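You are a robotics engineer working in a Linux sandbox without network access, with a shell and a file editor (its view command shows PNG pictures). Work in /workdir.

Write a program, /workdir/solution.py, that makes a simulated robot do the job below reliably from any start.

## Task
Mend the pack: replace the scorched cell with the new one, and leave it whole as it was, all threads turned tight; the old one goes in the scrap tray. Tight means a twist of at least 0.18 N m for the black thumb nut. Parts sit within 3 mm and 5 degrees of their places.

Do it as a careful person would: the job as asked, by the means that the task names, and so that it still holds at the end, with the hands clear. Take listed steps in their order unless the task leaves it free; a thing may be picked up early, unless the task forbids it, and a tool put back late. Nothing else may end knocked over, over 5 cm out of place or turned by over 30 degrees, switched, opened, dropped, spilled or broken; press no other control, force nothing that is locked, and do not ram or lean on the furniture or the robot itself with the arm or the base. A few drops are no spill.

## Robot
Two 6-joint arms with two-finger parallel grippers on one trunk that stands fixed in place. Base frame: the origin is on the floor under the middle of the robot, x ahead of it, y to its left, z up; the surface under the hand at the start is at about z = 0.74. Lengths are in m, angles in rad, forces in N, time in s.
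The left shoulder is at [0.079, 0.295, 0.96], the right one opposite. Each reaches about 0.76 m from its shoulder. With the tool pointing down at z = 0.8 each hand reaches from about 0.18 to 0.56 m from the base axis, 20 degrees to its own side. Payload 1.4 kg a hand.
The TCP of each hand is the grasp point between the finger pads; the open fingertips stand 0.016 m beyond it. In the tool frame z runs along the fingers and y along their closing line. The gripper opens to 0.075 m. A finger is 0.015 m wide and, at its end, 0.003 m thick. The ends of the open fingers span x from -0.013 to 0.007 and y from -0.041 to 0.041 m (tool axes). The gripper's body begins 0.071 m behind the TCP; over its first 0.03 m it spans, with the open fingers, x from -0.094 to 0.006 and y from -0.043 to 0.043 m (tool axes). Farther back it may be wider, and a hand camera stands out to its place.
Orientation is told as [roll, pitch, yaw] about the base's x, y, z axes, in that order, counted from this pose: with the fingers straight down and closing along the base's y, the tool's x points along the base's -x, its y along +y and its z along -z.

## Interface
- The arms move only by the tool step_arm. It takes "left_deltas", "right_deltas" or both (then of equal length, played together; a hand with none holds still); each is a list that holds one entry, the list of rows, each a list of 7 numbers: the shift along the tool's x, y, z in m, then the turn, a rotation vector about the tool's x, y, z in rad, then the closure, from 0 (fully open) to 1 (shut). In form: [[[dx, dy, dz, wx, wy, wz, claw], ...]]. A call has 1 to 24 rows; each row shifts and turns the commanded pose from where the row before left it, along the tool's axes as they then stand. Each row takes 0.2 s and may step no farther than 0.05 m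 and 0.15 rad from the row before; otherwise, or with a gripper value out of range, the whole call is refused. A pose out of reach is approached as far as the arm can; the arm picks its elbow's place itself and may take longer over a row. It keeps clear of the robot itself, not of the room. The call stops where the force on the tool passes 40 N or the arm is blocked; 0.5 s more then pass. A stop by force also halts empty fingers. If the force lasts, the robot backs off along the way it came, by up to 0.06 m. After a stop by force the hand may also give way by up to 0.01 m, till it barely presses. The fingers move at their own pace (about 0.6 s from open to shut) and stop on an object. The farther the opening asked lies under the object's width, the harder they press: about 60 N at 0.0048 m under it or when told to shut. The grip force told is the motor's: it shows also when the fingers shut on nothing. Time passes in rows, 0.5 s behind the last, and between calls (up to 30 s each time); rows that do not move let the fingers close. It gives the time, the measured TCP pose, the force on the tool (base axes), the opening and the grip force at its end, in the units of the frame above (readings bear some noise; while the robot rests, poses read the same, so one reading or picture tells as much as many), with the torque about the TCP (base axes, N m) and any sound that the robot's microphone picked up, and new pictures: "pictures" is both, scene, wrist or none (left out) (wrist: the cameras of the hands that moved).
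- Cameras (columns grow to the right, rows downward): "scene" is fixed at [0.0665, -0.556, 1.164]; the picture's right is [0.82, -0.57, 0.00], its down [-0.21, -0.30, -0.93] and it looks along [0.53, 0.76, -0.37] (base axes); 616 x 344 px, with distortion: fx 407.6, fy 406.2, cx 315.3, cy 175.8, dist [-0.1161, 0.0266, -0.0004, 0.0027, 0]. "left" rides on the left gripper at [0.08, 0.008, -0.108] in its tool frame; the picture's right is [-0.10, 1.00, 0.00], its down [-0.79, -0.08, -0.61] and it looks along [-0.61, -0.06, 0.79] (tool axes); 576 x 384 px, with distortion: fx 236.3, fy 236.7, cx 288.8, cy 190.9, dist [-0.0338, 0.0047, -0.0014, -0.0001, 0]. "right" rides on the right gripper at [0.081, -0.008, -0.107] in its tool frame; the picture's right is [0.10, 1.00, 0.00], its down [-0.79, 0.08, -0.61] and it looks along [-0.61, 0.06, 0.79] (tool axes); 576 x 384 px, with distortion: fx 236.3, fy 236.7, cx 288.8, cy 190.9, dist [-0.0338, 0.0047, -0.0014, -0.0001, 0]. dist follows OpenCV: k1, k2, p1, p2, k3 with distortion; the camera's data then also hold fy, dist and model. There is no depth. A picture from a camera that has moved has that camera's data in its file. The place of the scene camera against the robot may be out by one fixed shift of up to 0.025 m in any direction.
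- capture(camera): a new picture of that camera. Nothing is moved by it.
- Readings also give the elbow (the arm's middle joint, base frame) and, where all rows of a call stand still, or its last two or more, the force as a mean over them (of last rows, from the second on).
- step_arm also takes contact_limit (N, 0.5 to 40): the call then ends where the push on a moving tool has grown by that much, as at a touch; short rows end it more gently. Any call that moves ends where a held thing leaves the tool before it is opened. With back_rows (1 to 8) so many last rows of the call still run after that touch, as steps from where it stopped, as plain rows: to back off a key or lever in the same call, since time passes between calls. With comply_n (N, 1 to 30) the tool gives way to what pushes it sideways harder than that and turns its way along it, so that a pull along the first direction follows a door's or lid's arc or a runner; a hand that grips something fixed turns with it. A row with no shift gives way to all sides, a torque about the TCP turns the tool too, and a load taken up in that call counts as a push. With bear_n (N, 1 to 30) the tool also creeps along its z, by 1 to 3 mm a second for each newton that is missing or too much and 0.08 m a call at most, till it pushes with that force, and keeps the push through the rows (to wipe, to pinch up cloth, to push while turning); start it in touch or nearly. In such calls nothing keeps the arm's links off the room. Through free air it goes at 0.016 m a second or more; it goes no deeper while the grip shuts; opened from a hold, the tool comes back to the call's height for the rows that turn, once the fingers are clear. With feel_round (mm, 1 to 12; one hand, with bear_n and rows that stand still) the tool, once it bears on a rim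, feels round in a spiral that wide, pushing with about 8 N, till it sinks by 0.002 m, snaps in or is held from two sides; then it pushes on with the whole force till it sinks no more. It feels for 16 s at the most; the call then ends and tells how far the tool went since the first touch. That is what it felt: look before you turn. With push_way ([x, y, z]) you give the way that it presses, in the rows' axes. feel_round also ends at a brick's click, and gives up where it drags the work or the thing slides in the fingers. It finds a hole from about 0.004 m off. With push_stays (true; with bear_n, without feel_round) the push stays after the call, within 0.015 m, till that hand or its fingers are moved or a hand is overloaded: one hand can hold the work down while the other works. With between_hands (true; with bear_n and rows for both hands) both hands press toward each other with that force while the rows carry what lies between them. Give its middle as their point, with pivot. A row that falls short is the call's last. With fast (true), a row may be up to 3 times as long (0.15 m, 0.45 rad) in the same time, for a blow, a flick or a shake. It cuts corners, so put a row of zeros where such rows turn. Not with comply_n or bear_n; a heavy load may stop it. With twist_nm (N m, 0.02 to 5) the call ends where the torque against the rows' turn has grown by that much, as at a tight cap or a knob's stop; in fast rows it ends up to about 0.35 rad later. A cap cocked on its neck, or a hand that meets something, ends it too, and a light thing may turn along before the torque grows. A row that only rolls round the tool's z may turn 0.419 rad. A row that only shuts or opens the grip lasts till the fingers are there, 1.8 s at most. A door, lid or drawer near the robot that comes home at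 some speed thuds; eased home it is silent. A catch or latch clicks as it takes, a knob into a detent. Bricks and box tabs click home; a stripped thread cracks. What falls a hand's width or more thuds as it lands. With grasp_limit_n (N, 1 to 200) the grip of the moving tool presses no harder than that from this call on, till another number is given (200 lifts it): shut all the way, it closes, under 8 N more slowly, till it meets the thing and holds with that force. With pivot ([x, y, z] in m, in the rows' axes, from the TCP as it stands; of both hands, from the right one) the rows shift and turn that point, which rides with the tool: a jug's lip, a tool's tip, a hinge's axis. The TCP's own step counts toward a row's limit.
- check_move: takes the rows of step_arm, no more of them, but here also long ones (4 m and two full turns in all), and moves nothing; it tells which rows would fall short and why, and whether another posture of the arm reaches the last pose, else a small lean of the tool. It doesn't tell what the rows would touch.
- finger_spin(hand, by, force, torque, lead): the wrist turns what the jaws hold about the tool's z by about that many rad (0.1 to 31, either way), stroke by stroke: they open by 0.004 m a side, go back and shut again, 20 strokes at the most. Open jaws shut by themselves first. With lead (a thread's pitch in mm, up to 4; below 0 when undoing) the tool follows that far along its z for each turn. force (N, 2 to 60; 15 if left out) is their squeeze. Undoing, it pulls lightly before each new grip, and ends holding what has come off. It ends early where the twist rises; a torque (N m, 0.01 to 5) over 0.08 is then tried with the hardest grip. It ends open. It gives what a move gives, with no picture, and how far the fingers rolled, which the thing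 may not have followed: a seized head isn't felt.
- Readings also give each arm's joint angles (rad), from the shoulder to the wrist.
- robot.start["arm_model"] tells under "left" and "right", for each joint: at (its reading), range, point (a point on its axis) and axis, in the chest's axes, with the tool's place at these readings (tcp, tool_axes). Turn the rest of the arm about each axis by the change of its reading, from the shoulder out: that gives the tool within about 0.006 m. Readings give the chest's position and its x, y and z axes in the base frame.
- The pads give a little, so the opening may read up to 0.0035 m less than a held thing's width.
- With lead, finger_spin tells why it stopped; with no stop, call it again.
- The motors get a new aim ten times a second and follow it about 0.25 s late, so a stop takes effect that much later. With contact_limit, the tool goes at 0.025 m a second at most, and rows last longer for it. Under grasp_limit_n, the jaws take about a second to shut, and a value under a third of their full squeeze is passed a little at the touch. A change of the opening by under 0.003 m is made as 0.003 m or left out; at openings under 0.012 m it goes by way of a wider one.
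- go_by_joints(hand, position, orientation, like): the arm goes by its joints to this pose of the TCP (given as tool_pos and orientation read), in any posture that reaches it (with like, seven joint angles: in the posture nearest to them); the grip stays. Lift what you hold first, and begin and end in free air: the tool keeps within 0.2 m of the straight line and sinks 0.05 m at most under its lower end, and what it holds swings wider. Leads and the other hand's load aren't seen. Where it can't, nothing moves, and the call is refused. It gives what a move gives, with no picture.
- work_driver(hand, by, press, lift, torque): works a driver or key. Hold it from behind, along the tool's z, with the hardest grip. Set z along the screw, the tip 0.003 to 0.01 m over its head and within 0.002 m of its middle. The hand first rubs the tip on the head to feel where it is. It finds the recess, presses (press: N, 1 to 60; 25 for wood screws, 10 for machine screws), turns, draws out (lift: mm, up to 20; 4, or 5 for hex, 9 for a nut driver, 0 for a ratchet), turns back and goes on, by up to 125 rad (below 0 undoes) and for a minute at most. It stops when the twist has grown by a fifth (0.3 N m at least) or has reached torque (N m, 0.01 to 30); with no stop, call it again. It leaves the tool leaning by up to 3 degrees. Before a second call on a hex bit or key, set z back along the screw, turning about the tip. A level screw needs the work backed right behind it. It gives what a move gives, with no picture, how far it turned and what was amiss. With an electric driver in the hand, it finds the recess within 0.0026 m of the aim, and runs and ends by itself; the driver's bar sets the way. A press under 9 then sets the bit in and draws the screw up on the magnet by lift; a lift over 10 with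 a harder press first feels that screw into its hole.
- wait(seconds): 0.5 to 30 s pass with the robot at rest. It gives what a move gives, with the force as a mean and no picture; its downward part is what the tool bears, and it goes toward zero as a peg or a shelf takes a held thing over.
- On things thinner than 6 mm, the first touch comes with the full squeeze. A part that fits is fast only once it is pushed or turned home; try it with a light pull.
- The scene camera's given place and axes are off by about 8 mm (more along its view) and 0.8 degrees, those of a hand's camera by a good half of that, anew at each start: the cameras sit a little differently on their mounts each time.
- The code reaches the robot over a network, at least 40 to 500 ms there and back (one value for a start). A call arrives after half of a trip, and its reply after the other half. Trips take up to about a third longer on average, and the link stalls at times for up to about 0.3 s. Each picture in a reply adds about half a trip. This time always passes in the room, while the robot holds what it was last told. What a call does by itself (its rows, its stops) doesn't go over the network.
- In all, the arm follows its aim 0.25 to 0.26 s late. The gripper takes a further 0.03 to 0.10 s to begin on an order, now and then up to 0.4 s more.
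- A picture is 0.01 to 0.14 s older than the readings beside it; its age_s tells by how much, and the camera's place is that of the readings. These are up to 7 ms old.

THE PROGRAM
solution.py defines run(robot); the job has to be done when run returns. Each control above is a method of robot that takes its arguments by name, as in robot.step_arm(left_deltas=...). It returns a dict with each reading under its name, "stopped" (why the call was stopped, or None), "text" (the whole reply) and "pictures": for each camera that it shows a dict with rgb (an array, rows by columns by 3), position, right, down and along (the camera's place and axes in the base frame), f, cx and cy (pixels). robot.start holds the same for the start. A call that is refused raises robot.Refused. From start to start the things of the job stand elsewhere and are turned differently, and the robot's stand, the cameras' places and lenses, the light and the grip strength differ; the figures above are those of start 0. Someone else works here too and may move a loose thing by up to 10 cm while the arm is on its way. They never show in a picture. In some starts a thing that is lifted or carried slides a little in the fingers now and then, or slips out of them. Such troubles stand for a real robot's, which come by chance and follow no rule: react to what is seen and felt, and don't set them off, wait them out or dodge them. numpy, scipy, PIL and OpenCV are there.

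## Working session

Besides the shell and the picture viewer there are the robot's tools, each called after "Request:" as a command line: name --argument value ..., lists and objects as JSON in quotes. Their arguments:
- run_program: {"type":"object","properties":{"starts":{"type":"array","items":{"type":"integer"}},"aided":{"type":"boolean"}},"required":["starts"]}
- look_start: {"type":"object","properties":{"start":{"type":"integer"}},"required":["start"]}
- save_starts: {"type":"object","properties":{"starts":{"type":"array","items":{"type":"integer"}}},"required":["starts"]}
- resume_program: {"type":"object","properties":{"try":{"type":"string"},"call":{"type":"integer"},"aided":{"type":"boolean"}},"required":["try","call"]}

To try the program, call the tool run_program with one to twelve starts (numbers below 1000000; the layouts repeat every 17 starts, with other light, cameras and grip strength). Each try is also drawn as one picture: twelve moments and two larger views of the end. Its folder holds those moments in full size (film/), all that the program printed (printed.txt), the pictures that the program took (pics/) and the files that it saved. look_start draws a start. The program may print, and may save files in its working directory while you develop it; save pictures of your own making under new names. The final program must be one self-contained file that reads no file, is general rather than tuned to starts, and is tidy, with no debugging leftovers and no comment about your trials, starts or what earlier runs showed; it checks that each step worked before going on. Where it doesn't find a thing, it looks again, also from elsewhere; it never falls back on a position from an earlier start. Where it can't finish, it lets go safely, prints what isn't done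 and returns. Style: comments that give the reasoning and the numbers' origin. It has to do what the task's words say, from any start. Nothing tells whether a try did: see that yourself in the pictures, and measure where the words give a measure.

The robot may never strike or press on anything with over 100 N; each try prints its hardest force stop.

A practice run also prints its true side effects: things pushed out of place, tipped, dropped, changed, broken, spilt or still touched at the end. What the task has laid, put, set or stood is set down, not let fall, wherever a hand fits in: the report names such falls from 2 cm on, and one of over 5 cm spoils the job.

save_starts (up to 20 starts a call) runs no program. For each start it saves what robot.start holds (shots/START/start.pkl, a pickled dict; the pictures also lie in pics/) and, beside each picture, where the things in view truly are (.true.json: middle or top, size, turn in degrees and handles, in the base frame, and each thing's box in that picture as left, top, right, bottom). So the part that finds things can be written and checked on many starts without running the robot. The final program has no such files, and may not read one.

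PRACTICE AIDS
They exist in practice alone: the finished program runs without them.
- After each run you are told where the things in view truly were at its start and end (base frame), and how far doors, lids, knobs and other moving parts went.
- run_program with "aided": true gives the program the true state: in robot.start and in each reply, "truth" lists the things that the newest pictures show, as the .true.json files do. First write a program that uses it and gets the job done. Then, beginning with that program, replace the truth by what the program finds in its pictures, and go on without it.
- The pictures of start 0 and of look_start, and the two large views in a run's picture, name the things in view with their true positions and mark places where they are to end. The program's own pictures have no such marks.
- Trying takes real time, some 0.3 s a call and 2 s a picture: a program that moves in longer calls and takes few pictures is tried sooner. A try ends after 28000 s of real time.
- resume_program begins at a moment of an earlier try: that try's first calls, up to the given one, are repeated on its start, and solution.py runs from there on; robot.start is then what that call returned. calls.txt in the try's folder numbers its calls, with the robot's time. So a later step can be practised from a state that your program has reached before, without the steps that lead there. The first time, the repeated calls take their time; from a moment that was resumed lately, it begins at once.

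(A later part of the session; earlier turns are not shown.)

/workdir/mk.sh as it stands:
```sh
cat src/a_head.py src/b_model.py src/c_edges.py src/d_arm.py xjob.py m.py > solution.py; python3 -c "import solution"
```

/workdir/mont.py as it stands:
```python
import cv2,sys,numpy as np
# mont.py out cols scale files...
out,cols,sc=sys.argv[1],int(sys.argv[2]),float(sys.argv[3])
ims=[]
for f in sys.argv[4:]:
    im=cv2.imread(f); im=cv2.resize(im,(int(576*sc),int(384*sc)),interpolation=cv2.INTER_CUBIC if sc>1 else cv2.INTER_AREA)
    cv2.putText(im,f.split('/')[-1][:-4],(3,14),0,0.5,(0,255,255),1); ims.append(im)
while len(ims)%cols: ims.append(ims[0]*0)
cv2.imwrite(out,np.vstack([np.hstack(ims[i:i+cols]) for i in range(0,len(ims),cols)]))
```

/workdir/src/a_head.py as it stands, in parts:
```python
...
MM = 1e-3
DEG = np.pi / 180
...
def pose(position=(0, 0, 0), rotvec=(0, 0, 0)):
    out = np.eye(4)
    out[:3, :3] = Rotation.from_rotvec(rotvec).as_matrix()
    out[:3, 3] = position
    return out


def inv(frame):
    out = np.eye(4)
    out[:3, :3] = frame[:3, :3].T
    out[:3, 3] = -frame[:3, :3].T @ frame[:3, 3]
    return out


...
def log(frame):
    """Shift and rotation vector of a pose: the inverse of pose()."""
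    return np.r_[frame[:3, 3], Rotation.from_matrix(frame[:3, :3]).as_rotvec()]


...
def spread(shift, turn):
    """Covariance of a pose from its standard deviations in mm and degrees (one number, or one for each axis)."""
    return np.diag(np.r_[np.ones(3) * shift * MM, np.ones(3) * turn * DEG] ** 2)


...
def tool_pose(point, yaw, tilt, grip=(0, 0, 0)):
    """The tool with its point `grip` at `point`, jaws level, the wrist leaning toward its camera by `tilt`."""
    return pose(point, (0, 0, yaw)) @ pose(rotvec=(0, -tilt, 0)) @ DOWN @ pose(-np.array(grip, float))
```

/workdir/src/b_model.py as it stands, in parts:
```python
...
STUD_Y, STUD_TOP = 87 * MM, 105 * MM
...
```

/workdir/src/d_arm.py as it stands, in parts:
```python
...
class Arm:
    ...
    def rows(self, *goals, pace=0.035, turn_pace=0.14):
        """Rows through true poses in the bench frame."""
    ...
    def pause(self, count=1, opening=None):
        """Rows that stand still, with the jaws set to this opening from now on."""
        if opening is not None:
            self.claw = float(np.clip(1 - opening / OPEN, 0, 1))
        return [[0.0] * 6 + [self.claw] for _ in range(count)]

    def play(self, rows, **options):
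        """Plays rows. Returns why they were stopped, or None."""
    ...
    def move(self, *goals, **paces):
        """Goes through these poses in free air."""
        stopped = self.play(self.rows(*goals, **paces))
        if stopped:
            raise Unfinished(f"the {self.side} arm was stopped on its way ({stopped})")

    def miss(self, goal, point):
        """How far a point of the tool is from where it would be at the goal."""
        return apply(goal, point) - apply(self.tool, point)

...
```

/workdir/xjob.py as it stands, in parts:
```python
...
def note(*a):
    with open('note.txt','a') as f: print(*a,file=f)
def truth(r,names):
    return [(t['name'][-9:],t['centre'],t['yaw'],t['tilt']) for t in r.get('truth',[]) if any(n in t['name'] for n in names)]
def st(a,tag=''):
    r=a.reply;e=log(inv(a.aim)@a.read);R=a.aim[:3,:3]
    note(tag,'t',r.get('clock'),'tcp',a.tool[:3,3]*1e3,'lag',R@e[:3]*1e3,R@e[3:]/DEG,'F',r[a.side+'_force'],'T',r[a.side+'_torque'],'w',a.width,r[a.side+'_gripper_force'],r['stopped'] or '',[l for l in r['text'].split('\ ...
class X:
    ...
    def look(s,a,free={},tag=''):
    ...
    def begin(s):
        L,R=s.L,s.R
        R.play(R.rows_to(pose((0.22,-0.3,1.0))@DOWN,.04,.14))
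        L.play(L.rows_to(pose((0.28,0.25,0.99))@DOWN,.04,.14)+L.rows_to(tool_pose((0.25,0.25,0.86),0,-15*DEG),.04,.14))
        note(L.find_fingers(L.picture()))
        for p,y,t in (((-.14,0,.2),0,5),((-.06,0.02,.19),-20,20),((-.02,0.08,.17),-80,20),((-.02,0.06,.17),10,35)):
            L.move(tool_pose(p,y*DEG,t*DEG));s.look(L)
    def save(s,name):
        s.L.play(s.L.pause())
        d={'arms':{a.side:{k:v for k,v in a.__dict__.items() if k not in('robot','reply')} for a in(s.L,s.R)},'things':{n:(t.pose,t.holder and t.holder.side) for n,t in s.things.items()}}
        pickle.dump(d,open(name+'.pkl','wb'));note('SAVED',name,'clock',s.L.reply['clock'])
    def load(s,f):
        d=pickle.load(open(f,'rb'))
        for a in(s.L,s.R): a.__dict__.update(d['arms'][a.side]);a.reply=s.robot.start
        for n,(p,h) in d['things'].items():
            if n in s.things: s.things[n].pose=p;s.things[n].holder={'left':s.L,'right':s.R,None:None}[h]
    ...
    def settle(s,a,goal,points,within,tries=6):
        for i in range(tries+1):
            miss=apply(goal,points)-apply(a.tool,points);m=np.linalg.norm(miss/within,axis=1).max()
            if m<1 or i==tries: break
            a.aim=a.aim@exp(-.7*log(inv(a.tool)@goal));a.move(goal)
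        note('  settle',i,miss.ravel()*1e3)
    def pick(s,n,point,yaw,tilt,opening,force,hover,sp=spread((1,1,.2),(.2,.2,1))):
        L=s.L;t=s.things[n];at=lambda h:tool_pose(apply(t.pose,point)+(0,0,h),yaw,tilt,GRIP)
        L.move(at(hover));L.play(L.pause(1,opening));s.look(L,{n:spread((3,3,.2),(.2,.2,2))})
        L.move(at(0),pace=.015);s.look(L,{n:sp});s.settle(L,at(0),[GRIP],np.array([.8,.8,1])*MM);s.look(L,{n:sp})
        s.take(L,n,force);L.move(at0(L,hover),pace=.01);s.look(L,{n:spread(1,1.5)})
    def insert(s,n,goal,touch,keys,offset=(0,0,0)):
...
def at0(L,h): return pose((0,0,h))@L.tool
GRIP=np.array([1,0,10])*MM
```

```bash
cd /workdir; cut -c1-250 runs/014*/note.txt
```

```text
look  [0.8  0.37] [1016.   23.] shift [ 0.95  0.3  -0.83 -0.1   0.16 -0.01] [('c1', array([ -0.03, -29.17,  11.99,  -0.  ,  -0.  ,  -0.04]))]
look  [0.75 0.49] [1256.   27.] shift [ 0.57  0.05 -0.07  0.01 -0.06 -0.18] [('c1', array([  0.08, -28.88,  11.96,  -0.  ,   0.01,  -0.05]))]
  settle 6 [-0.   -0.2  -0.42]
look  [0.76 0.48] [1275.   26.] shift [-0.5  -0.13  0.05 -0.01 -0.01  0.02] [('c1', array([  0.02, -29.01,  11.95,   0.03,   0.01,  -0.06]))]
take c1 t 544.7 tcp [  0.14 -25.    71.61] lag [-0.06  0.04  0.36] [0.08 0.27 0.16] F [-0.2, 0.1, 0.2] T [-0.03, 0.03, -0.01] w 0.0252 26.3  []
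look  [0.81 0.43] [962.  40.] shift [-0.05  0.48 -1.26 -0.12  0.    0.16] [('c1', array([ -0.59, -28.  ,  82.52,   0.55,   0.16,   0.07]))]
look  [0.78 0.61] [689.  58.] shift [ 0.38 -1.68  0.05  0.17  0.02 -0.05] [('c1', array([-129.9 , -167.1 ,   22.01,    0.1 ,    0.72,   49.68]))]
down t 558.5 tcp [-133.41 -166.86   60.38] lag [-1.18  1.72  1.55] [ 0.14  0.56 -0.02] F [0.6, 0.1, 0.8] T [0.01, 0.03, -0.04] w 0.0252 26.3  []
drop c1 t 559.7 tcp [-132.96 -166.     59.39] lag [-0.68  2.62  0.55] [0.06 0.63 0.22] F [-0.3, 0.4, -0.3] T [0.07, 0.06, -0.02] w 0.0502 0.2  []
look  [0.74] [899.] shift [ 0.67 -0.45  0.54 -0.09 -0.03 -0.1 ] []
look  [0.76] [1020.] shift [ 0.27  0.17 -0.68 -0.14  0.15 -0.06] []
look  [0.7  0.67] [473.  70.] shift [ 0.22  0.55 -1.2  -0.1  -0.02 -0.01] [('new', array([-39.65, 166.05,  -0.02,   0.01,  -0.01,  -0.02]))]
look  [0.6  0.66] [271.  80.] shift [-0.05  0.47 -0.29 -0.08 -0.01  0.06] [('new', array([-39.57, 165.94,  -0.01,   0.04,   0.03,  -0.04]))]
  settle 6 [1.04 0.59 1.16]
look  [0.6  0.64] [266.  81.] shift [-0.82  0.15 -0.28 -0.02 -0.11  0.19] [('new', array([-39.46, 165.83,  -0.  ,   0.07,   0.03,  -0.05]))]
take new t 588.3 tcp [-41.12 169.06  58.96] lag [ 0.47 -0.2  -0.03] [-0.   -0.05  0.14] F [0.9, -0.2, 0.1] T [0.03, 0.02, -0.03] w 0.0251 26.1  []
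look  [0.72 0.58] [429.  53.] shift [ 0.27  0.57 -0.87 -0.12 -0.01 -0.12] [('new', array([-39.5 , 165.8 ,  97.56,   0.35,  -0.18,  -0.16]))]
SAVED new_held clock 595.7
look  [0.81 0.47] [1111.   36.] shift [-0.4  -0.21  0.13  0.04  0.02  0.12] [('new', array([ -0.64, -27.36,  56.09,   0.03,  -0.12, -29.59]))]
  settle 2 [-0.15 -0.06  0.01]
  settle 6 [ 0.18  0.26 -0.3 ]
ins 28.2 t 611.1 tcp [ -0.43 -26.98  99.63] lag [-0.45 -0.34  0.38] [-0.1  -0.08  0.07] F [-4.6, 2.4, -0.7] T [-0.04, 0.0, -0.03] w 0.025 25.8  []
    keys [-0.37 -0.47 28.61] 
ins 25.2 t 612.6 tcp [ -0.32 -26.28  97.7 ] lag [-0.34  0.36  1.49] [-0.1   0.12  0.2 ] F [-7.0, 0.8, -0.3] T [0.04, 0.06, -0.01] w 0.025 26.4  []
    keys [-0.46  0.23 26.68] 
ins 22.2 t 613.7 tcp [  0.58 -26.48  95.92] lag [0.59 0.14 2.68] [-0.1   0.02  0.13] F [-0.7, -0.4, 0.4] T [0.01, 0.02, -0.01] w 0.025 25.6  []
    keys [ 0.53  0.03 24.89] 
ins 19.2 t 614.8 tcp [  0.79 -26.18  93.12] lag [0.81 0.44 2.87] [-0.1   0.02  0.24] F [-0.1, 0.3, -0.4] T [0.0, 0.03, 0.01] w 0.025 26.4  []
    keys [ 0.75  0.33 22.1 ] 
ins 0.0 t 617.2 tcp [  0.81 -26.83  73.71] lag [ 0.81 -0.19  2.71] [-0.1   0.11  0.07] F [-1.4, 0.9, 1.5] T [0.01, 0.06, 0.01] w 0.025 25.9  []
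    keys [ 0.67 -0.31  2.69] 
ins -3.0 t 618.3 tcp [  0.62 -27.24  71.52] lag [ 0.65 -0.61  3.48] [-0.1   0.11  0.07] F [-3.3, 1.3, 5.2] T [0.1, -0.04, -0.01] w 0.025 25.9  []
    keys [ 0.48 -0.72  0.49] 
ins -6.0 t 619.6 tcp [  0.32 -27.85  70.92] lag [ 0.34 -1.19  5.92] [-0.22  0.11  0.18] F [-1.6, 0.3, 9.3] T [0.17, -0.07, -0.02] w 0.025 25.7  []
    keys [ 0.18 -1.46 -0.1 ] [('new cell', [0.491, 0.07, 0.785], 37.0, 0), ('act strip', [0.41, 0.1, 0.747], -90.0, 0), ('ack cover', [0.3, 0.083, 0.752], -90.0, 0), ('pack base', [0.49, 0.1, 0.797], -90.0, 0)]
look  [0.74 0.  ] [1327.    0.] shift [-0.43 -0.57  1.5   0.13 -0.02  0.02] [('new', array([  0.92, -30.41,  12.99,  -0.31,  -0.07, -29.74]))]
drop new t 622.6 tcp [  1.46 -27.36  66.95] lag [ 0.84 -1.59  1.12] [-0.16  0.    0.23] F [2.3, -0.3, 0.0] T [0.02, 0.03, -0.02] w 0.042 0.0  []
look  [0.8  0.81] [1105.   60.] shift [-0.65  0.13 -0.82 -0.14  0.06  0.08] [('new', array([  0.81, -30.49,  11.5 ,   0.05,   0.03, -29.72]))]
[('new cell', [0.491, 0.07, 0.784], 37.0, 0), ('pack base', [0.49, 0.1, 0.797], -90.0, 0)]
SAVED new_in clock 626.6
look  [0.76 0.72] [795. 153.] shift [ 0.3   0.22 -0.16 -0.07  0.08 -0.11] [('strip', array([-80.  ,   0.02,  -0.29,   0.12,   0.03,  -0.32]))]
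look  [0.5  0.74] [393. 174.] shift [-0.46  0.74  0.31 -0.1  -0.2  -0.01] [('strip', array([-80.05,  -0.  ,  -0.2 ,   0.24,   0.04,  -0.41]))]
  settle 2 [ 0.36 -0.07  0.63]
look  [0.43 0.73] [333. 171.] shift [-0.06  0.56 -0.07 -0.06 -0.08  0.01] [('strip', array([-80.4 ,  -0.18,  -0.13,   0.3 ,   0.03,  -0.3 ]))]
take strip t 641.5 tcp [-79.57   3.85  20.86] lag [ 0.75  0.63 -0.36] [ 0.01 -0.02  0.19] F [-0.9, 0.9, 0.6] T [0.06, -0.02, 0.02] w 0.0175 16.6  []
look  [0.76 0.75] [809. 106.] shift [-1.35 -0.64  0.32  0.05  0.03  0.19] [('strip', array([-78.36,   0.42, 107.82,   0.63,  -0.18,  -0.03]))]
SAVED strip_held clock 648.4
look  [0.8  0.57] [545.  82.] shift [ 0.85  0.19 -0.28 -0.03  0.07 -0.05] [('strip', array([ -0.64,   0.23, 117.46,   0.9 ,  -0.04,   0.5 ]))]
  settle 5 [-0.08 -0.23  0.25  0.21 -0.23  0.8 ]
  settle 1 [-0.11  0.22 -1.14  0.2   0.22 -0.6 ]
ins 27.0 t 660.6 tcp [  0.82   3.94 127.36] lag [ 0.9  -0.55  2.76] [-0.29 -0.09  0.13] F [-0.3, 0.6, 1.6] T [0.03, -0.01, -0.01] w 0.0175 16.5  []
    keys [ 1.08 -0.64 30.24  0.71 -0.64 29.34] 
ins 24.0 t 661.7 tcp [ -0.07   2.47 124.16] lag [ 0.03 -2.03  2.55] [-0.41 -0.19 -0.05] F [0.9, -0.3, -0.4] T [0.02, 0.06, -0.01] w 0.0175 16.2  []
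    keys [-0.05 -2.15 27.22  0.12 -2.15 25.98] 
ins 21.0 t 663.1 tcp [ -0.43   2.81 121.02] lag [-0.37 -1.68  2.45] [-0.4   0.02 -0.15] F [-1.0, 0.0, 0.3] T [0.02, 0.02, -0.01] w 0.0175 15.8  []
    keys [-0.66 -1.81 24.07 -0.17 -1.81 22.86] 
ins 18.0 t 664.4 tcp [ -0.52   2.73 118.02] lag [-0.44 -1.76  2.46] [-0.4   0.01 -0.15] F [0.1, 0.3, 0.7] T [0.0, 0.06, 0.0] w 0.0175 16.1  []
    keys [-0.75 -1.89 21.07 -0.26 -1.89 19.86] 
ins 0.0 t 666.7 tcp [  0.26   3.21 100.16] lag [ 0.33 -1.28  2.6 ] [-0.4  -0.05 -0.  ] F [0.6, 0.5, -0.1] T [-0.02, 0.03, 0.03] w 0.0175 16.2  []
    keys [ 0.28 -1.41  3.21  0.34 -1.41  1.99] 
ins -3.0 t 667.8 tcp [ 0.87  3.65 97.76] lag [ 0.96 -0.86  3.17] [-0.52 -0.04  0.11] F [4.6, -0.1, 6.0] T [0.07, -0.01, 0.02] w 0.0175 16.2  []
    keys [ 1.07 -1.01  1.    0.79 -1.01 -0.58] 
ins -6.0 t 669.1 tcp [ 0.08  2.56 96.87] lag [ 0.18 -1.94  5.27] [-0.64 -0.19  0.02] F [3.3, -0.7, 8.7] T [0.09, 0.0, -0.03] w 0.0175 16.2  []
    keys [ 0.18 -2.14  0.3   0.18 -2.15 -1.64] [('new cell', [0.491, 0.07, 0.784], 37.0, 0), ('act strip', [0.491, 0.1, 0.824], -90.0, 0), ('ack cover', [0.3, 0.083, 0.752], -90.0, 0), ('pack base', [0.49, 0.1, 0.797], -90.0, 0)]
look  [0.83 0.43] [755.  49.] shift [-0.31 -0.54  1.13  0.08  0.02  0.02] [('strip', array([ 0.95, -1.83, 77.27, -0.83, -0.14,  0.28]))]
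drop strip t 672.0 tcp [-0.02  4.3  94.09] lag [-0.42 -0.94  1.87] [-0.52  0.06  0.06] F [0.3, 0.1, 0.7] T [-0.02, 0.06, -0.03] w 0.0356 0.1  []
look  [0.77 0.53] [660.  86.] shift [-0.2   0.4  -1.28 -0.1  -0.04  0.01] [('strip', array([ 1.01, -1.44, 75.77, -0.36,  0.24,  0.27]))]
[('act strip', [0.491, 0.1, 0.824], -90.0, 0), ('pack base', [0.49, 0.1, 0.797], -90.0, 0)]
SAVED strip_on clock 675.6
look  [0.63 1.  ] [530. 217.] shift [ 0.25 -0.77  0.09  0.    0.13  0.01] [('cover', array([-189.64,  -18.02,   -0.48,    0.29,   -0.03,   -0.01]))]
look  [0.84 0.98] [319. 254.] shift [ 0.39  0.7   0.29 -0.14 -0.04 -0.07] [('cover', array([-189.75,  -18.32,   -0.73,    0.03,   -0.04,   -0.05]))]
  settle 5 [-0.54 -0.24  0.4 ]
look  [0.83 0.98] [312. 249.] shift [-0.82  0.22  0.14 -0.08 -0.11  0.14] [('cover', array([-189.88,  -18.42,   -0.79,    0.04,   -0.05,   -0.03]))]
take cover t 693.9 tcp [-190.37  -12.99   20.7 ] lag [-0.5   1.33 -0.81] [0.23 0.21 0.14] F [-1.1, -0.8, -0.3] T [0.0, -0.06, 0.03] w 0.0478 24.0  []
look  [0.64 0.97] [510. 185.] shift [ 0.15 -0.39 -0.4  -0.04  0.06 -0.04] [('cover', array([-190.75,  -17.34,  106.59,    0.24,    0.15,    0.07]))]
SAVED cover_held clock 701.4
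look  [0.58 0.98] [ 63. 188.] shift [ 0.2  -0.02 -0.06  0.01  0.02 -0.05] [('cover', array([ 0.4 , -0.03, 95.92, -0.04,  0.11,  0.13]))]
  settle 6 [-0.04  0.36  9.32 -0.3   0.36  7.78]
  settle 6 [ 0.03 -0.62  0.36  0.24 -0.61  0.05]
ins 11.0 t 720.1 tcp [ -0.27   5.85 104.89] lag [-0.34  0.52  1.4 ] [ 0.1  -0.03  0.  ] F [1.5, -0.6, 0.7] T [0.01, 0.01, 0.01] w 0.0478 24.3  []
    keys [-0.34  0.52 12.25 -0.35  0.52 12.57] 
ins 8.0 t 721.2 tcp [ -0.36   5.55 102.42] lag [-0.42  0.24  1.9 ] [ 0.1  -0.13  0.11] F [1.1, -0.3, 0.8] T [0.0, 0.02, 0.01] w 0.0478 24.2  []
    keys [-0.25  0.23  9.8  -0.61  0.23 10.08] 
ins 5.0 t 722.5 tcp [ -0.45   5.57 100.02] lag [-0.51  0.26  2.5 ] [ 0.1  -0.13  0.11] F [1.0, -0.2, 0.1] T [0.05, 0.02, 0.05] w 0.0478 24.2  []
    keys [-0.34  0.24  7.4  -0.7   0.24  7.68] 
ins 2.0 t 723.9 tcp [-0.44  5.38 96.91] lag [-0.5   0.07  2.41] [ 0.1  -0.03  0.06] F [-4.8, 1.1, 0.0] T [0.04, -0.01, -0.03] w 0.0478 23.9  []
    keys [-0.41  0.05  4.28 -0.61  0.05  4.57] 
ins 0.0 t 725.0 tcp [-0.14  5.8  95.23] lag [-0.19  0.48  2.71] [ 0.1  -0.14  0.11] F [0.7, -1.2, -0.5] T [0.03, 0.05, -0.01] w 0.0478 24.8  []
    keys [-0.03  0.47  2.61 -0.38  0.47  2.89] 
ins -3.0 t 726.4 tcp [-0.23  5.12 92.71] lag [-0.27 -0.21  3.21] [-0.13 -0.13 -0.  ] F [2.0, -0.7, 1.4] T [-0.09, 0.0, 0.0] w 0.0478 24.2  []
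    keys [-0.32 -0.21  0.45 -0.3  -0.21  0.05] 
ins -6.0 t 727.7 tcp [-0.54  3.41 91.01] lag [-0.56 -1.89  4.51] [-0.42 -0.23 -0.07] F [-2.5, 0.5, 3.4] T [-0.04, -0.03, -0.07] w 0.0478 23.7  []
    keys [-0.75 -1.9  -0.79 -0.51 -1.9  -2.06] [('new cell', [0.491, 0.07, 0.784], 37.0, 0), ('act strip', [0.491, 0.1, 0.824], -90.0, 0), ('ack cover', [0.49, 0.099, 0.824], -90.0, 0), ('pack base', [0.49, 0.1, 0.797], -90.0, 0)]
look  [0.59 0.73] [ 81. 137.] shift [ 0.04 -0.25  0.22  0.04  0.05  0.02] [('cover', array([-0.24, -2.06, 70.06,  0.01, -0.15, -0.06]))]
drop cover t 730.5 tcp [-0.42  3.78 90.79] lag [-0.66 -1.59  4.11] [-0.42 -0.23 -0.07] F [-0.3, 0.5, 1.1] T [0.03, 0.02, 0.01] w 0.0747 0.0  []
look  [0.84 0.39] [218.  49.] shift [-0.83 -0.37  0.02  0.06 -0.07  0.12] [('cover', array([-0.31, -2.05, 70.25, -0.  , -0.27,  0.02]))]
[('ack cover', [0.49, 0.099, 0.824], -90.0, 0), ('pack base', [0.49, 0.1, 0.797], -90.0, 0)]
SAVED cover_on clock 734.1
```

```bash
cd /workdir; grep -n "701.4\|734.1" runs/014_start1/calls.txt; awk '$2>701 && $2<721' runs/014_start1/calls.txt | tr '\n' ';'; python3 - <<'EOF'
p='xjob.py';s=open(p).read()
s=s.replace("            if m<1 or i==tries: break\n","            note('     ',i,miss.ravel()*1e3,log(inv(a.tool)@goal)[3:]/DEG,a.reply[a.side+'_force'])\n            if m<1 or i==tries: break\n").replace("        note('  settle',i,miss.ravel()*1e3)\n","")
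open(p,'w').write(s)
EOF
cat > m.py <<'EOF'
def run(robot):
    s=X(robot,1);s.load('/workdir/runs/014_start1/cover_on.pkl');L=s.L;nm='n1';t=s.things[nm];y=STUD_Y;tilt=25*DEG
    s.things['cover'].pose[2,3]=.071
    L.move(tool_pose((-.12,-.03,.14),-20*DEG,tilt))
    t.pose=pose((-.12,-.029,0))
    s.pick(nm,(0,0,.0135),-20*DEG,tilt,.05,15,.11)
    G=pose((0,y,.102),(0,0,85*DEG));L.move(pose((0,0,.03))@pose((0,y,.102),(0,0,30*DEG))@inv(t.pose),pose((0,0,.02))@G@inv(t.pose));s.save('nut_held')
    s.insert(nm,G,.003,np.array([(0,0,0)]))
    y1,y0=65*DEG,-115*DEG;at=lambda z,yaw:tool_pose((0,y,z+.0135),yaw,tilt,GRIP);z=.102
    for i in range(15):
        ys=np.linspace(y1,y0,13)
        push=.003 if i<1 else 0.001
        r=L.play(L.pause(4,0)+L.rows(*[at(z-push+(yy-y1)/2/np.pi*MM,yy) for yy in ys[1:]],turn_pace=.4)+L.pause(1),grasp_limit_n=15 if i<10 else 30,fast=True) if i<11 else (L.play(L.pause(5,0),grasp_limit_n=30) or L.play(L.rows(*[at(z,yy) for yy in ys[1:]],turn_pace=.14),twist_nm=.25))
        st(L,'turned %d'%i);z=max(z-.0005,.096)
        if r: break
        L.play(L.pause(2,.044)+L.rows(*[at(z,yy) for yy in ys[::-1][1:]],turn_pace=.4),fast=True)
        s.settle(L,at(z,y1),[GRIP],np.array([1,1,1.5])*MM,2)
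        if i==0: t.pose=pose((0,y,.1015));t.holder=None
        s.look(L,{nm:spread((.5,.5,1),(1,1,0))});note(truth(L.reply,['nut']))
        if i==9: s.save('nut_nearly')
    L.play(L.pause(1,.044));L.move(at0(L,.03));s.look(L,{nm:spread((.5,.5,1),(1,1,0))});note(truth(L.reply,['nut','base']))
EOF
sh mk.sh
```

```text
362:362 701.4 s step_arm
390:390 734.1 s step_arm
362 701.4 s step_arm;363 702.8 s step_arm;364 703.8 s step_arm;365 705.7 s step_arm;366 706.7 s step_arm;367 707.7 s step_arm;368 708.8 s step_arm;369 709.8 s step_arm;370 710.8 s step_arm;371 711.8 s step_arm;372 713.0 s step_arm;373 714.0 s step_arm;374 715.0 s step_arm;375 716.1 s step_arm;376 717.1 s step_arm;377 718.0 s step_arm;378 719.0 s step_arm;379 720.1 s step_arm;
```

Request:
resume_program --try "014_start1" --call 390 --aided true

```text
start 1: the program ran to its end; ended at 825 s after 48 calls; force stops 1, the hardest at 40 N; side effects: wr nut0 on the floor; picture: runs/015_start1/film.png
truly, at the start (base frame, m): green cell middle [0.49, 0.16, 0.784], turned -90.0 degrees; green cell middle [0.49, 0.13, 0.784], turned -90.0 degrees; green cell middle [0.49, 0.1, 0.784], turned -90.0 degrees; new cell middle [0.45, 0.266, 0.772], turned 69.0 degrees; green cell middle [0.49, 0.04, 0.784], turned -90.0 degrees; pack cover middle [0.49, 0.1, 0.824], turned -90.0 degrees; black thumb nut middle [0.49, 0.187, 0.844], turned -90.0 degrees; black thumb nut middle [0.49, 0.013, 0.844], turned -90.0 degrees; scorched cell middle [0.49, 0.07, 0.784], turned -90.0 degrees; scrap top [0.49, -0.17, 0.744], turned -90.0 degrees; scrap tray middle [0.49, -0.17, 0.757], turned -90.0 degrees; five-cell pack base middle [0.49, 0.1, 0.797], turned -90.0 degrees
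truly, at the end (base frame, m): green cell middle [0.49, 0.16, 0.784], turned -89.0 degrees; green cell middle [0.49, 0.13, 0.784], turned -86.0 degrees; green cell middle [0.49, 0.1, 0.784], turned -90.0 degrees; new cell middle [0.252, -0.003, 0.753], turned 39.0 degrees; green cell middle [0.491, 0.041, 0.784], turned -97.0 degrees; contact strip middle [0.564, 0.155, 0.788], turned -23.0 degrees; pack cover middle [0.387, 0.184, 0.764], turned -109.0 degrees; black thumb nut middle [0.369, 0.012, 0.748], turned -63.0 degrees; scorched cell middle [0.361, -0.07, 0.772], turned -40.0 degrees; scrap top [0.49, -0.17, 0.744], turned -90.0 degrees; five-cell pack base middle [0.49, 0.1, 0.797], turned -90.0 degrees; leaflet middle [0.749, 0.065, 0.873], turned -82.0 degrees; scrap tray middle [0.49, -0.17, 0.757], turned -90.0 degrees
```

```bash
cd /workdir; cut -c1-250 runs/015*/note.txt
```

```text
look  [0.55 0.98] [443.  48.] shift [ 0.03  0.05  0.29 -0.08 -0.01  0.03] [('n1', array([-120.91,  -28.62,    0.01,   -0.  ,   -0.01,    0.05]))]
look  [0.65 0.54] [382.  29.] shift [-0.47  0.24  0.33  0.04 -0.04 -0.01] [('n1', array([-121.53,  -28.48,   -0.03,    0.  ,   -0.01,    0.05]))]
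      0 [-0.91  1.22 -2.79] [-0.19  0.25  0.02] [-0.9, 0.6, 0.8]
      1 [ 0.   -0.14 -0.35] [-0.19  0.28  0.02] [0.3, -1.5, 2.3]
look  [0.65 0.53] [353.  28.] shift [-0.27  0.31  0.2  -0.01 -0.02 -0.02] [('n1', array([-121.57,  -28.41,   -0.03,   -0.  ,   -0.01,    0.06]))]
take n1 t 750.0 tcp [-124.4   -27.51   23.32] lag [0.45 0.02 0.26] [-0.25 -0.31 -0.04] F [-1.8, 1.3, -0.4] T [-0.04, -0.01, 0.0] w 0.0272 15.7  []
look  [0.57 0.42] [421.   8.] shift [ 0.17 -1.18  0.02  0.11 -0.    0.13] [('n1', array([-121.83,  -29.15,  109.73,    0.21,   -0.14,   -0.04]))]
SAVED nut_held clock 758.8
look  [0.35 0.96] [166.  27.] shift [-0.59  0.52  0.1  -0.14  0.1  -0.17] [('n1', array([ -1.29,  86.92, 121.89,  -0.53,  -0.24,  84.69]))]
      0 [ 1.57 -1.61 -9.45] [-0.69  0.7  -0.12] [-4.8, 0.1, 13.6]
      1 [ 0.63 -1.58 -5.46] [-0.3   1.14 -0.43] [-2.0, -0.7, 17.5]
      2 [ 0.69 -1.45 -4.31] [ 0.14  0.76 -0.41] [-1.5, -2.5, 23.4]
      3 [ 2.08 -2.55 -2.41] [ 0.42  0.49 -0.33] [-3.5, -1.4, 25.3]
      4 [ 1.7  -2.12 -1.99] [ 0.41  0.38 -0.39] [-4.0, -1.0, 25.8]
      5 [ 2.25 -2.02 -0.64] [ 0.58  0.27 -0.4 ] [-4.5, 0.5, 26.3]
      6 [ 1.72 -1.8  -0.16] [ 0.45  0.26 -0.29] [-4.5, -0.5, 26.7]
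      0 [ 2.8  -2.17 -1.8 ] [ 0.84  0.28 -0.31] [-2.6, -0.9, 28.0]
      1 [ 2.65 -2.23 -1.42] [ 0.67  0.21 -0.2 ] [-2.9, -1.1, 29.8]
      2 [ 2.4  -2.15 -0.98] [ 0.5   0.38 -0.29] [-3.1, -0.3, 33.0]
      3 [ 2.22 -2.06 -0.86] [ 0.61  0.38 -0.29] [-6.9, 1.2, 31.0]
      4 [ 2.14 -1.83 -0.74] [ 0.62  0.27 -0.3 ] [-7.3, 0.8, 32.9]
      5 [ 2.19 -1.43 -0.58] [ 0.5   0.38 -0.29] [-6.6, 2.5, 32.3]
      6 [ 1.93 -1.6  -0.62] [ 0.27  0.36 -0.17] [-7.4, 1.2, 33.9]
ins 2.0 t 777.5 tcp [ -3.43  88.37 138.06] lag [0. 0. 0.] [0. 0. 0.] F [-2.7, -1.7, 13.3] T [0.08, -0.06, -0.01] w 0.027 15.5 stopped in row 2 (left hand): the force on the tool passed its limit at 40 N (the readings are from after the stop); the com
    keys [-1.35  5.54 14.54] 
look  [0.46 0.68] [76. 17.] shift [-0.11  0.7   0.29 -0.13 -0.    0.07] [('n1', array([ -0.22,  93.04, 119.51,   0.81,  -1.62,  84.82]))]
turned 0 t 783.5 tcp [  7.45  70.77 121.96] lag [  6.84 -19.5    1.05] [-5.85 -1.34  0.61] F [-2.5, -2.3, 9.9] T [-0.04, -0.07, 0.06] w 0.027 15.0  ['stops so far: 1, the hardest at 40 N']
      0 [-5.38 -5.29  6.14] [-0.28  1.64 -0.06] [0.1, 5.0, 1.0]
      1 [-2.35 -4.24  3.44] [0.02 0.95 0.15] [6.1, 1.5, 1.3]
      2 [ 0.52 -2.89  0.89] [0.66 0.29 0.08] [-0.9, 3.6, 0.1]
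look  [0.02 0.  ] [3. 0.] shift [-0.09 -0.3  -0.08  0.05 -0.01 -0.04] [('n1', array([ -0. ,  87. , 101.5,   0. ,   0. ,   0. ]))]
[('thumb nut', [0.39, 0.124, 0.014], 70.0, 90), ('thumb nut', [0.369, 0.012, 0.748], -63.0, 0)]
turned 1 t 797.6 tcp [ -2.09  77.5  122.03] lag [ -3.29 -12.49  -0.43] [-3.41  1.16  0.5 ] F [-6.8, -0.2, 0.6] T [-0.01, -0.02, 0.0] w 0.0 0.1  ['stops so far: 1, the hardest at 40 N']
      0 [5.75 9.99 2.12] [ 0.29 -3.41  0.15] [-4.4, 2.1, -0.5]
      1 [2.85 3.84 0.58] [ 0.4  -1.17  0.22] [-2.0, 1.0, -0.7]
      2 [0.71 1.67 0.37] [ 0.07 -0.49  0.06] [-1.9, 1.8, -0.7]
look  [0.58 0.  ] [112.   0.] shift [-0.36  0.46  0.24 -0.07 -0.09  0.06] [('n1', array([ -0. ,  87. , 101.5,   0. ,  -0. ,   0. ]))]
[('thumb nut', [0.393, 0.133, 0.014], 70.0, 90), ('thumb nut', [0.369, 0.012, 0.748], -63.0, 0)]
turned 2 t 811.5 tcp [  1.39  88.48 123.4 ] lag [ 0.09 -1.86  1.01] [0.07 0.04 0.09] F [-5.6, 0.1, -0.5] T [-0.02, 0.0, 0.0] w 0.0 18.4  ['stops so far: 1, the hardest at 40 N']
      0 [-0.09  0.68 -0.36] [-0.37 -0.09 -0.53] [-4.6, 2.1, -0.5]
look  [0.59 0.  ] [110.   0.] shift [ 0.5   0.36  0.06 -0.04 -0.01  0.16] [('n1', array([ -0. ,  87. , 101.5,   0. ,  -0. ,   0. ]))]
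[('thumb nut', [0.393, 0.133, 0.014], 70.0, 90), ('thumb nut', [0.369, 0.012, 0.748], -63.0, 0)]
turned 3 t 821.2 tcp [ -0.25  83.68 124.1 ] lag [0. 0. 0.] [0. 0. 0.] F [-3.3, 1.0, -0.6] T [0.0, 0.0, -0.04] w 0.0 36.4 stopped in row 2 (left hand): the held thing left the tool; the commanded pose is now the measured one ['stops so far: 1, the har
look  [0.25 0.  ] [131.   0.] shift [-0.76 -0.04 -0.08  0.01 -0.04 -0.08] [('n1', array([ -0. ,  87. , 101.5,   0. ,   0. ,  -0. ]))]
[('thumb nut', [0.393, 0.133, 0.014], 70.0, 90), ('thumb nut', [0.369, 0.012, 0.748], -63.0, 0), ('pack base', [0.49, 0.1, 0.797], -90.0, 0)]
```

```bash
cd /workdir; python3 mont.py v/a.png 3 1 $(ls runs/014_start1/pics/*left.png | tail -2) $(ls runs/015_start1/pics/*left.png | head -8) runs/015_start1/film/0[2-5]*.png
```

```text
(no output)
```

View /workdir/v/a.png

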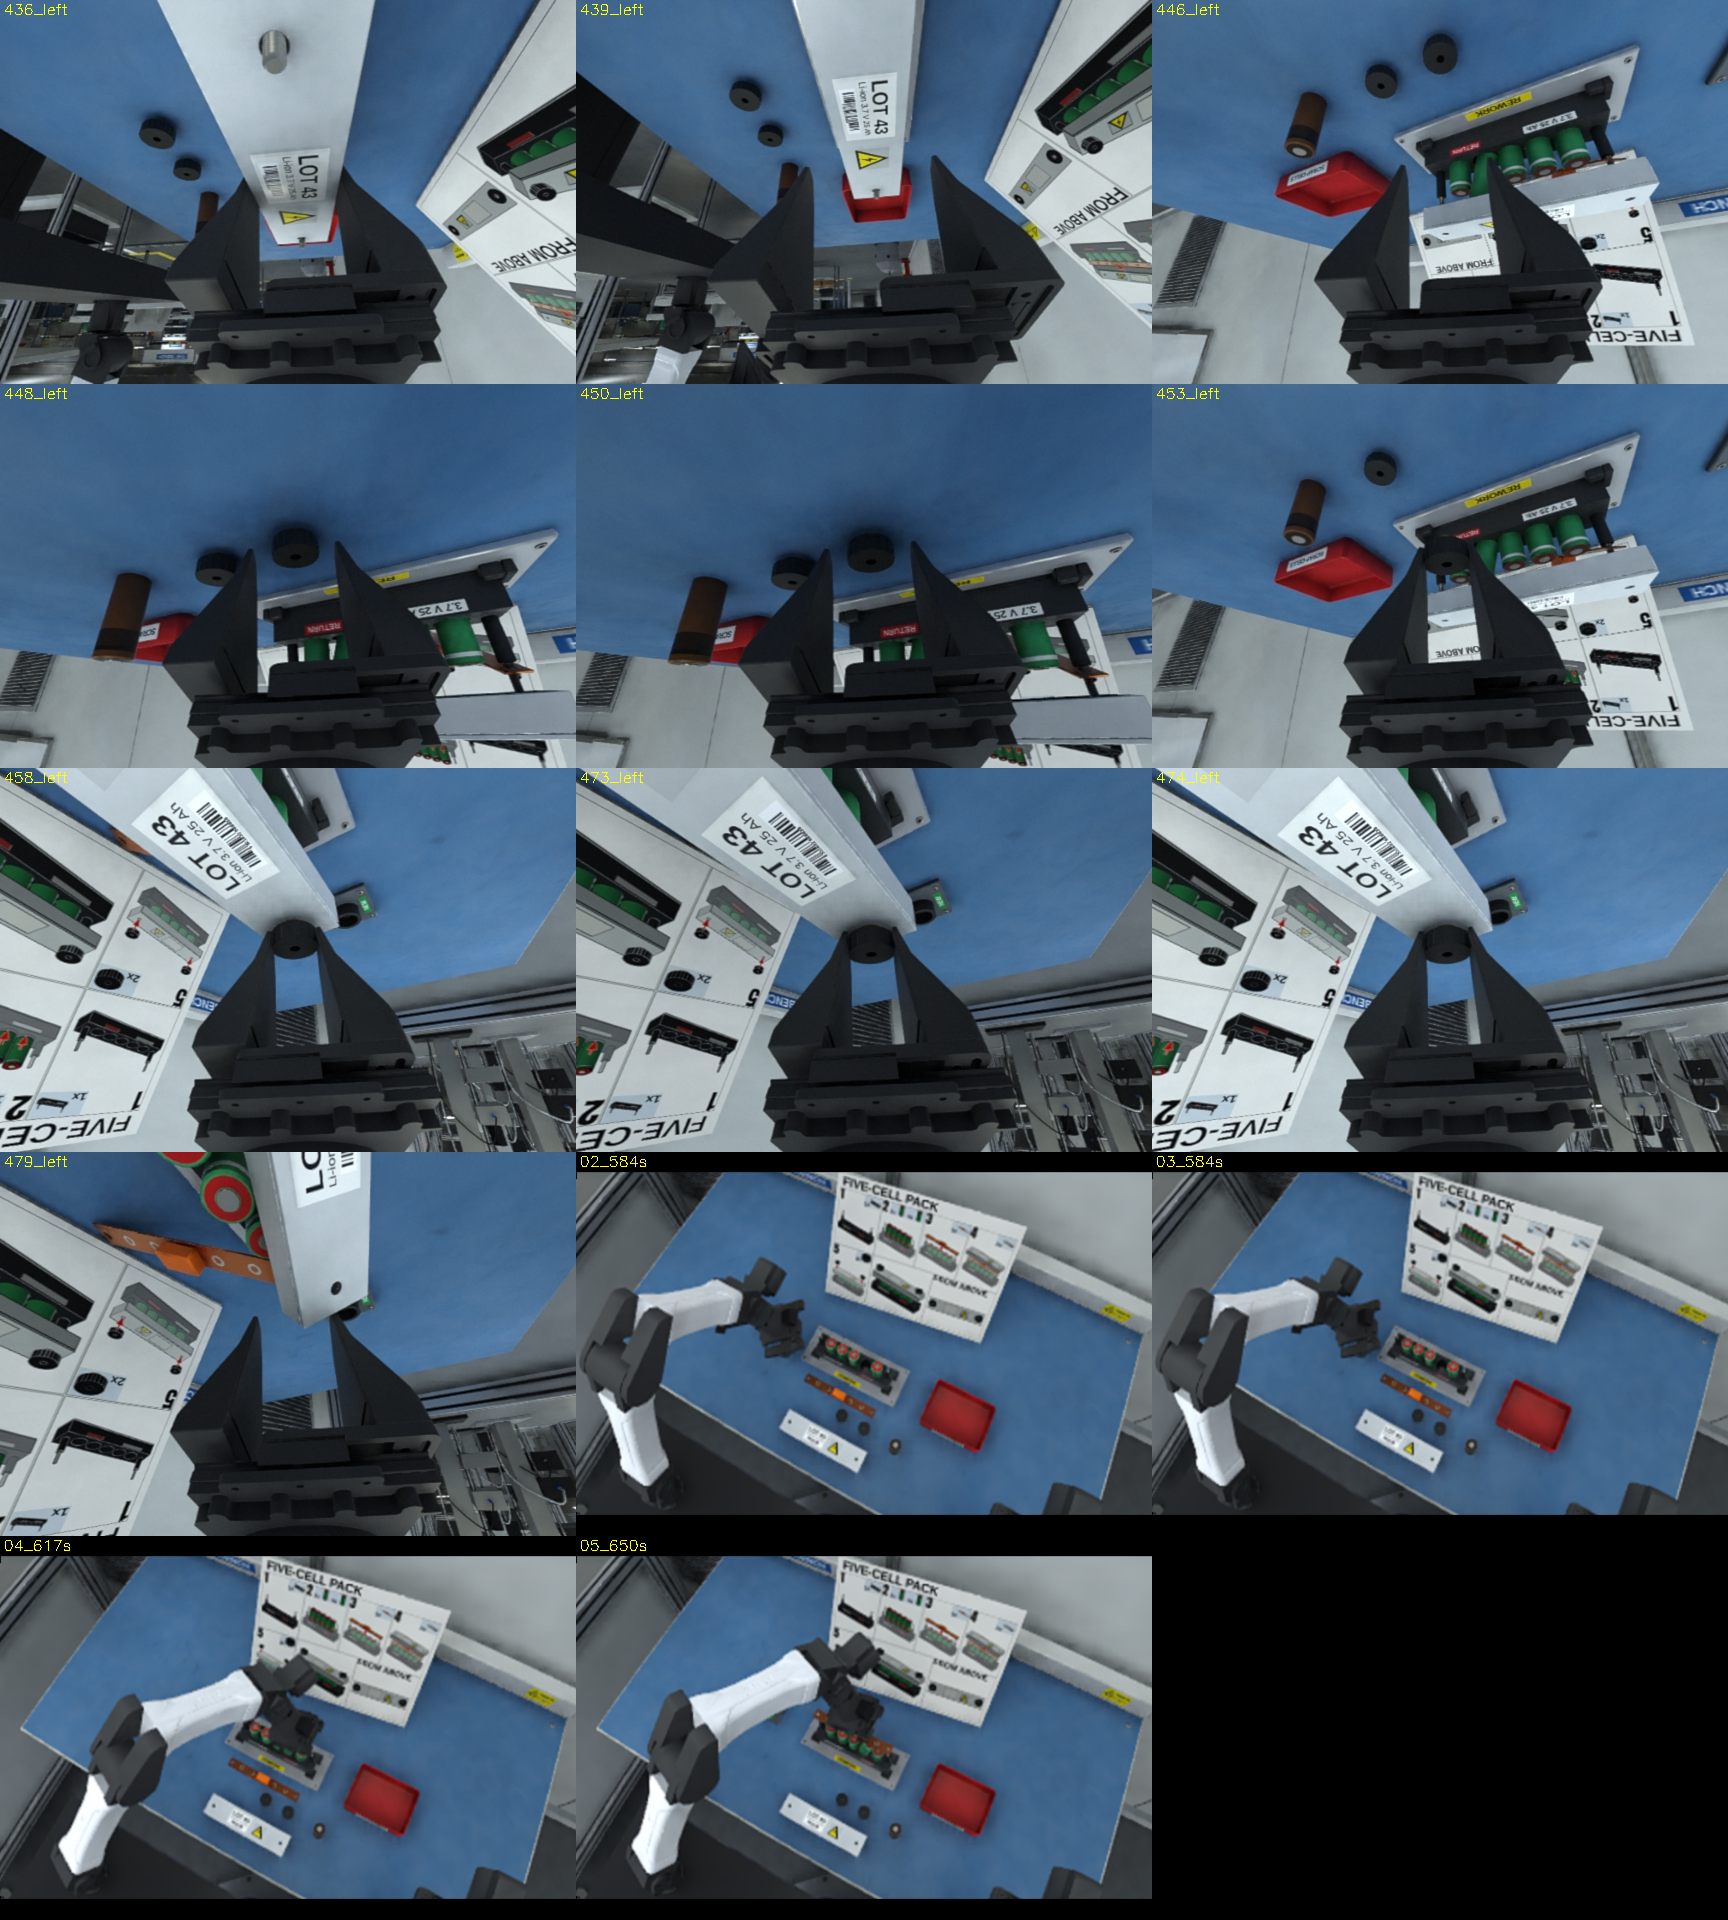

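```bash
cd /workdir; cat > m.py <<'EOF'
def run(robot):
    s=X(robot);del s.things['new'],s.things['strip'];s.begin();L=s.L;y=STUD_Y;tilt=25*DEG
    at=lambda z,yaw:tool_pose((0,y,z+.0135),yaw*DEG,tilt,GRIP)
    def lg(tag):
        r=L.reply;T=L.tool;yaw=np.degrees(np.arctan2(-T[0,1],T[1,1]))
        n=[t['yaw'] for t in r.get('truth',[]) if 'nut' in t['name']]
        note(tag,'hand %.1f'%yaw,'nut',n,'T',r['left_torque'],'F',r['left_force'],r['left_grip_width'],r['left_gripper_force'],r['stopped'] or '',[l for l in r['text'].split('\n') if not l.startswith(('left_','right_','chest','clock','left joints','right joints','pic'))])
    L.move(at(.118,0));s.look(L);L.play(L.pause(1,.044));L.move(at(.096,0));s.look(L);s.settle(L,at(.096,0),[GRIP],MM,3)
    L.play(L.pause(1,0),grasp_limit_n=30);lg('grip')
    def turn(yaws,tag):
        for a in yaws:
            r=L.play(L.rows(at(.096,a),turn_pace=.06)+L.pause(2),pictures='wrist');lg('%s %g'%(tag,a))
    turn((2,4,6,8,12,20,40,60),'undo')
    L.play(L.pause(1,0),grasp_limit_n=15)
    turn((40,20,15,10,6,3,0,-3,-6,-10,-15,-20,-25),'do15')
    L.play(L.pause(1,0),grasp_limit_n=30);turn((-28,-32,-36,-40,-45,-50),'do30')
    L.play(L.pause(1,0),grasp_limit_n=200);turn((-54,-58,-62,-66,-70,-80,-90),'do60')
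    L.play(L.pause(1,.044));L.move(at(.13,-90))
EOF
sh mk.sh
```

```text
(no output)
```

Request:
run_program --starts '[1,14]' --aided true

```text
start 1: the program ran to its end; ended at 98 s after 58 calls; force stops 0; side effects: none; picture: runs/016_start1/film.png
truly, at the start (base frame, m): green cell middle [0.49, 0.16, 0.784], turned -90.0 degrees; green cell middle [0.49, 0.13, 0.784], turned -90.0 degrees; green cell middle [0.49, 0.1, 0.784], turned -90.0 degrees; new cell middle [0.45, 0.266, 0.772], turned 69.0 degrees; green cell middle [0.49, 0.04, 0.784], turned -90.0 degrees; pack cover middle [0.49, 0.1, 0.824], turned -90.0 degrees; black thumb nut middle [0.49, 0.187, 0.844], turned -90.0 degrees; black thumb nut middle [0.49, 0.013, 0.844], turned -90.0 degrees; scorched cell middle [0.49, 0.07, 0.784], turned -90.0 degrees; scrap top [0.49, -0.17, 0.744], turned -90.0 degrees; scrap tray middle [0.49, -0.17, 0.757], turned -90.0 degrees; five-cell pack base middle [0.49, 0.1, 0.797], turned -90.0 degrees
truly, at the end (base frame, m): green cell middle [0.49, 0.16, 0.784], turned -90.0 degrees; green cell middle [0.49, 0.13, 0.784], turned -90.0 degrees; green cell middle [0.49, 0.1, 0.784], turned -90.0 degrees; new cell middle [0.45, 0.266, 0.772], turned 69.0 degrees; green cell middle [0.49, 0.04, 0.784], turned -90.0 degrees; pack cover middle [0.49, 0.1, 0.824], turned -90.0 degrees; black thumb nut middle [0.49, 0.187, 0.844], turned -160.0 degrees; black thumb nut middle [0.49, 0.013, 0.844], turned -90.0 degrees; scorched cell middle [0.49, 0.07, 0.784], turned -90.0 degrees; scrap top [0.49, -0.17, 0.744], turned -90.0 degrees; five-cell pack base middle [0.49, 0.1, 0.797], turned -90.0 degrees; leaflet middle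 [0.749, 0.065, 0.873], turned -82.0 degrees; scrap tray middle [0.49, -0.17, 0.757], turned -90.0 degrees

start 14: the program ran to its end; ended at 117 s after 57 calls; force stops 0; side effects: none; picture: runs/016_start14/film.png
truly, at the start (base frame, m): green cell middle [0.49, 0.21, 0.784], turned -90.0 degrees; green cell middle [0.49, 0.18, 0.784], turned -90.0 degrees; green cell middle [0.49, 0.15, 0.784], turned -90.0 degrees; new cell middle [0.376, 0.204, 0.772], turned 57.0 degrees; pack cover middle [0.49, 0.15, 0.824], turned -90.0 degrees; black thumb nut middle [0.49, 0.237, 0.844], turned -90.0 degrees; black thumb nut middle [0.49, 0.063, 0.844], turned -90.0 degrees; scorched cell middle [0.49, 0.12, 0.784], turned -90.0 degrees; scrap top [0.49, -0.12, 0.744], turned -90.0 degrees; five-cell pack base middle [0.49, 0.15, 0.797], turned -90.0 degrees; scrap tray middle [0.49, -0.12, 0.757], turned -90.0 degrees
truly, at the end (base frame, m): green cell middle [0.49, 0.21, 0.784], turned -90.0 degrees; green cell middle [0.49, 0.18, 0.784], turned -90.0 degrees; green cell middle [0.49, 0.15, 0.784], turned -90.0 degrees; new cell middle [0.376, 0.204, 0.772], turned 57.0 degrees; green cell middle [0.49, 0.09, 0.784], turned -90.0 degrees; pack cover middle [0.49, 0.15, 0.824], turned -90.0 degrees; black thumb nut middle [0.49, 0.237, 0.844], turned -160.0 degrees; black thumb nut middle [0.49, 0.063, 0.844], turned -90.0 degrees; scorched cell middle [0.49, 0.12, 0.784], turned -90.0 degrees; scrap top [0.49, -0.12, 0.744], turned -90.0 degrees; five-cell pack base middle [0.49, 0.15, 0.797], turned -90.0 degrees; leaflet middle [0.762, 0.197, 0.873], turned -99.0 degrees; scrap tray middle [0.49, -0.12, 0.757], turned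 -90.0 degrees
```

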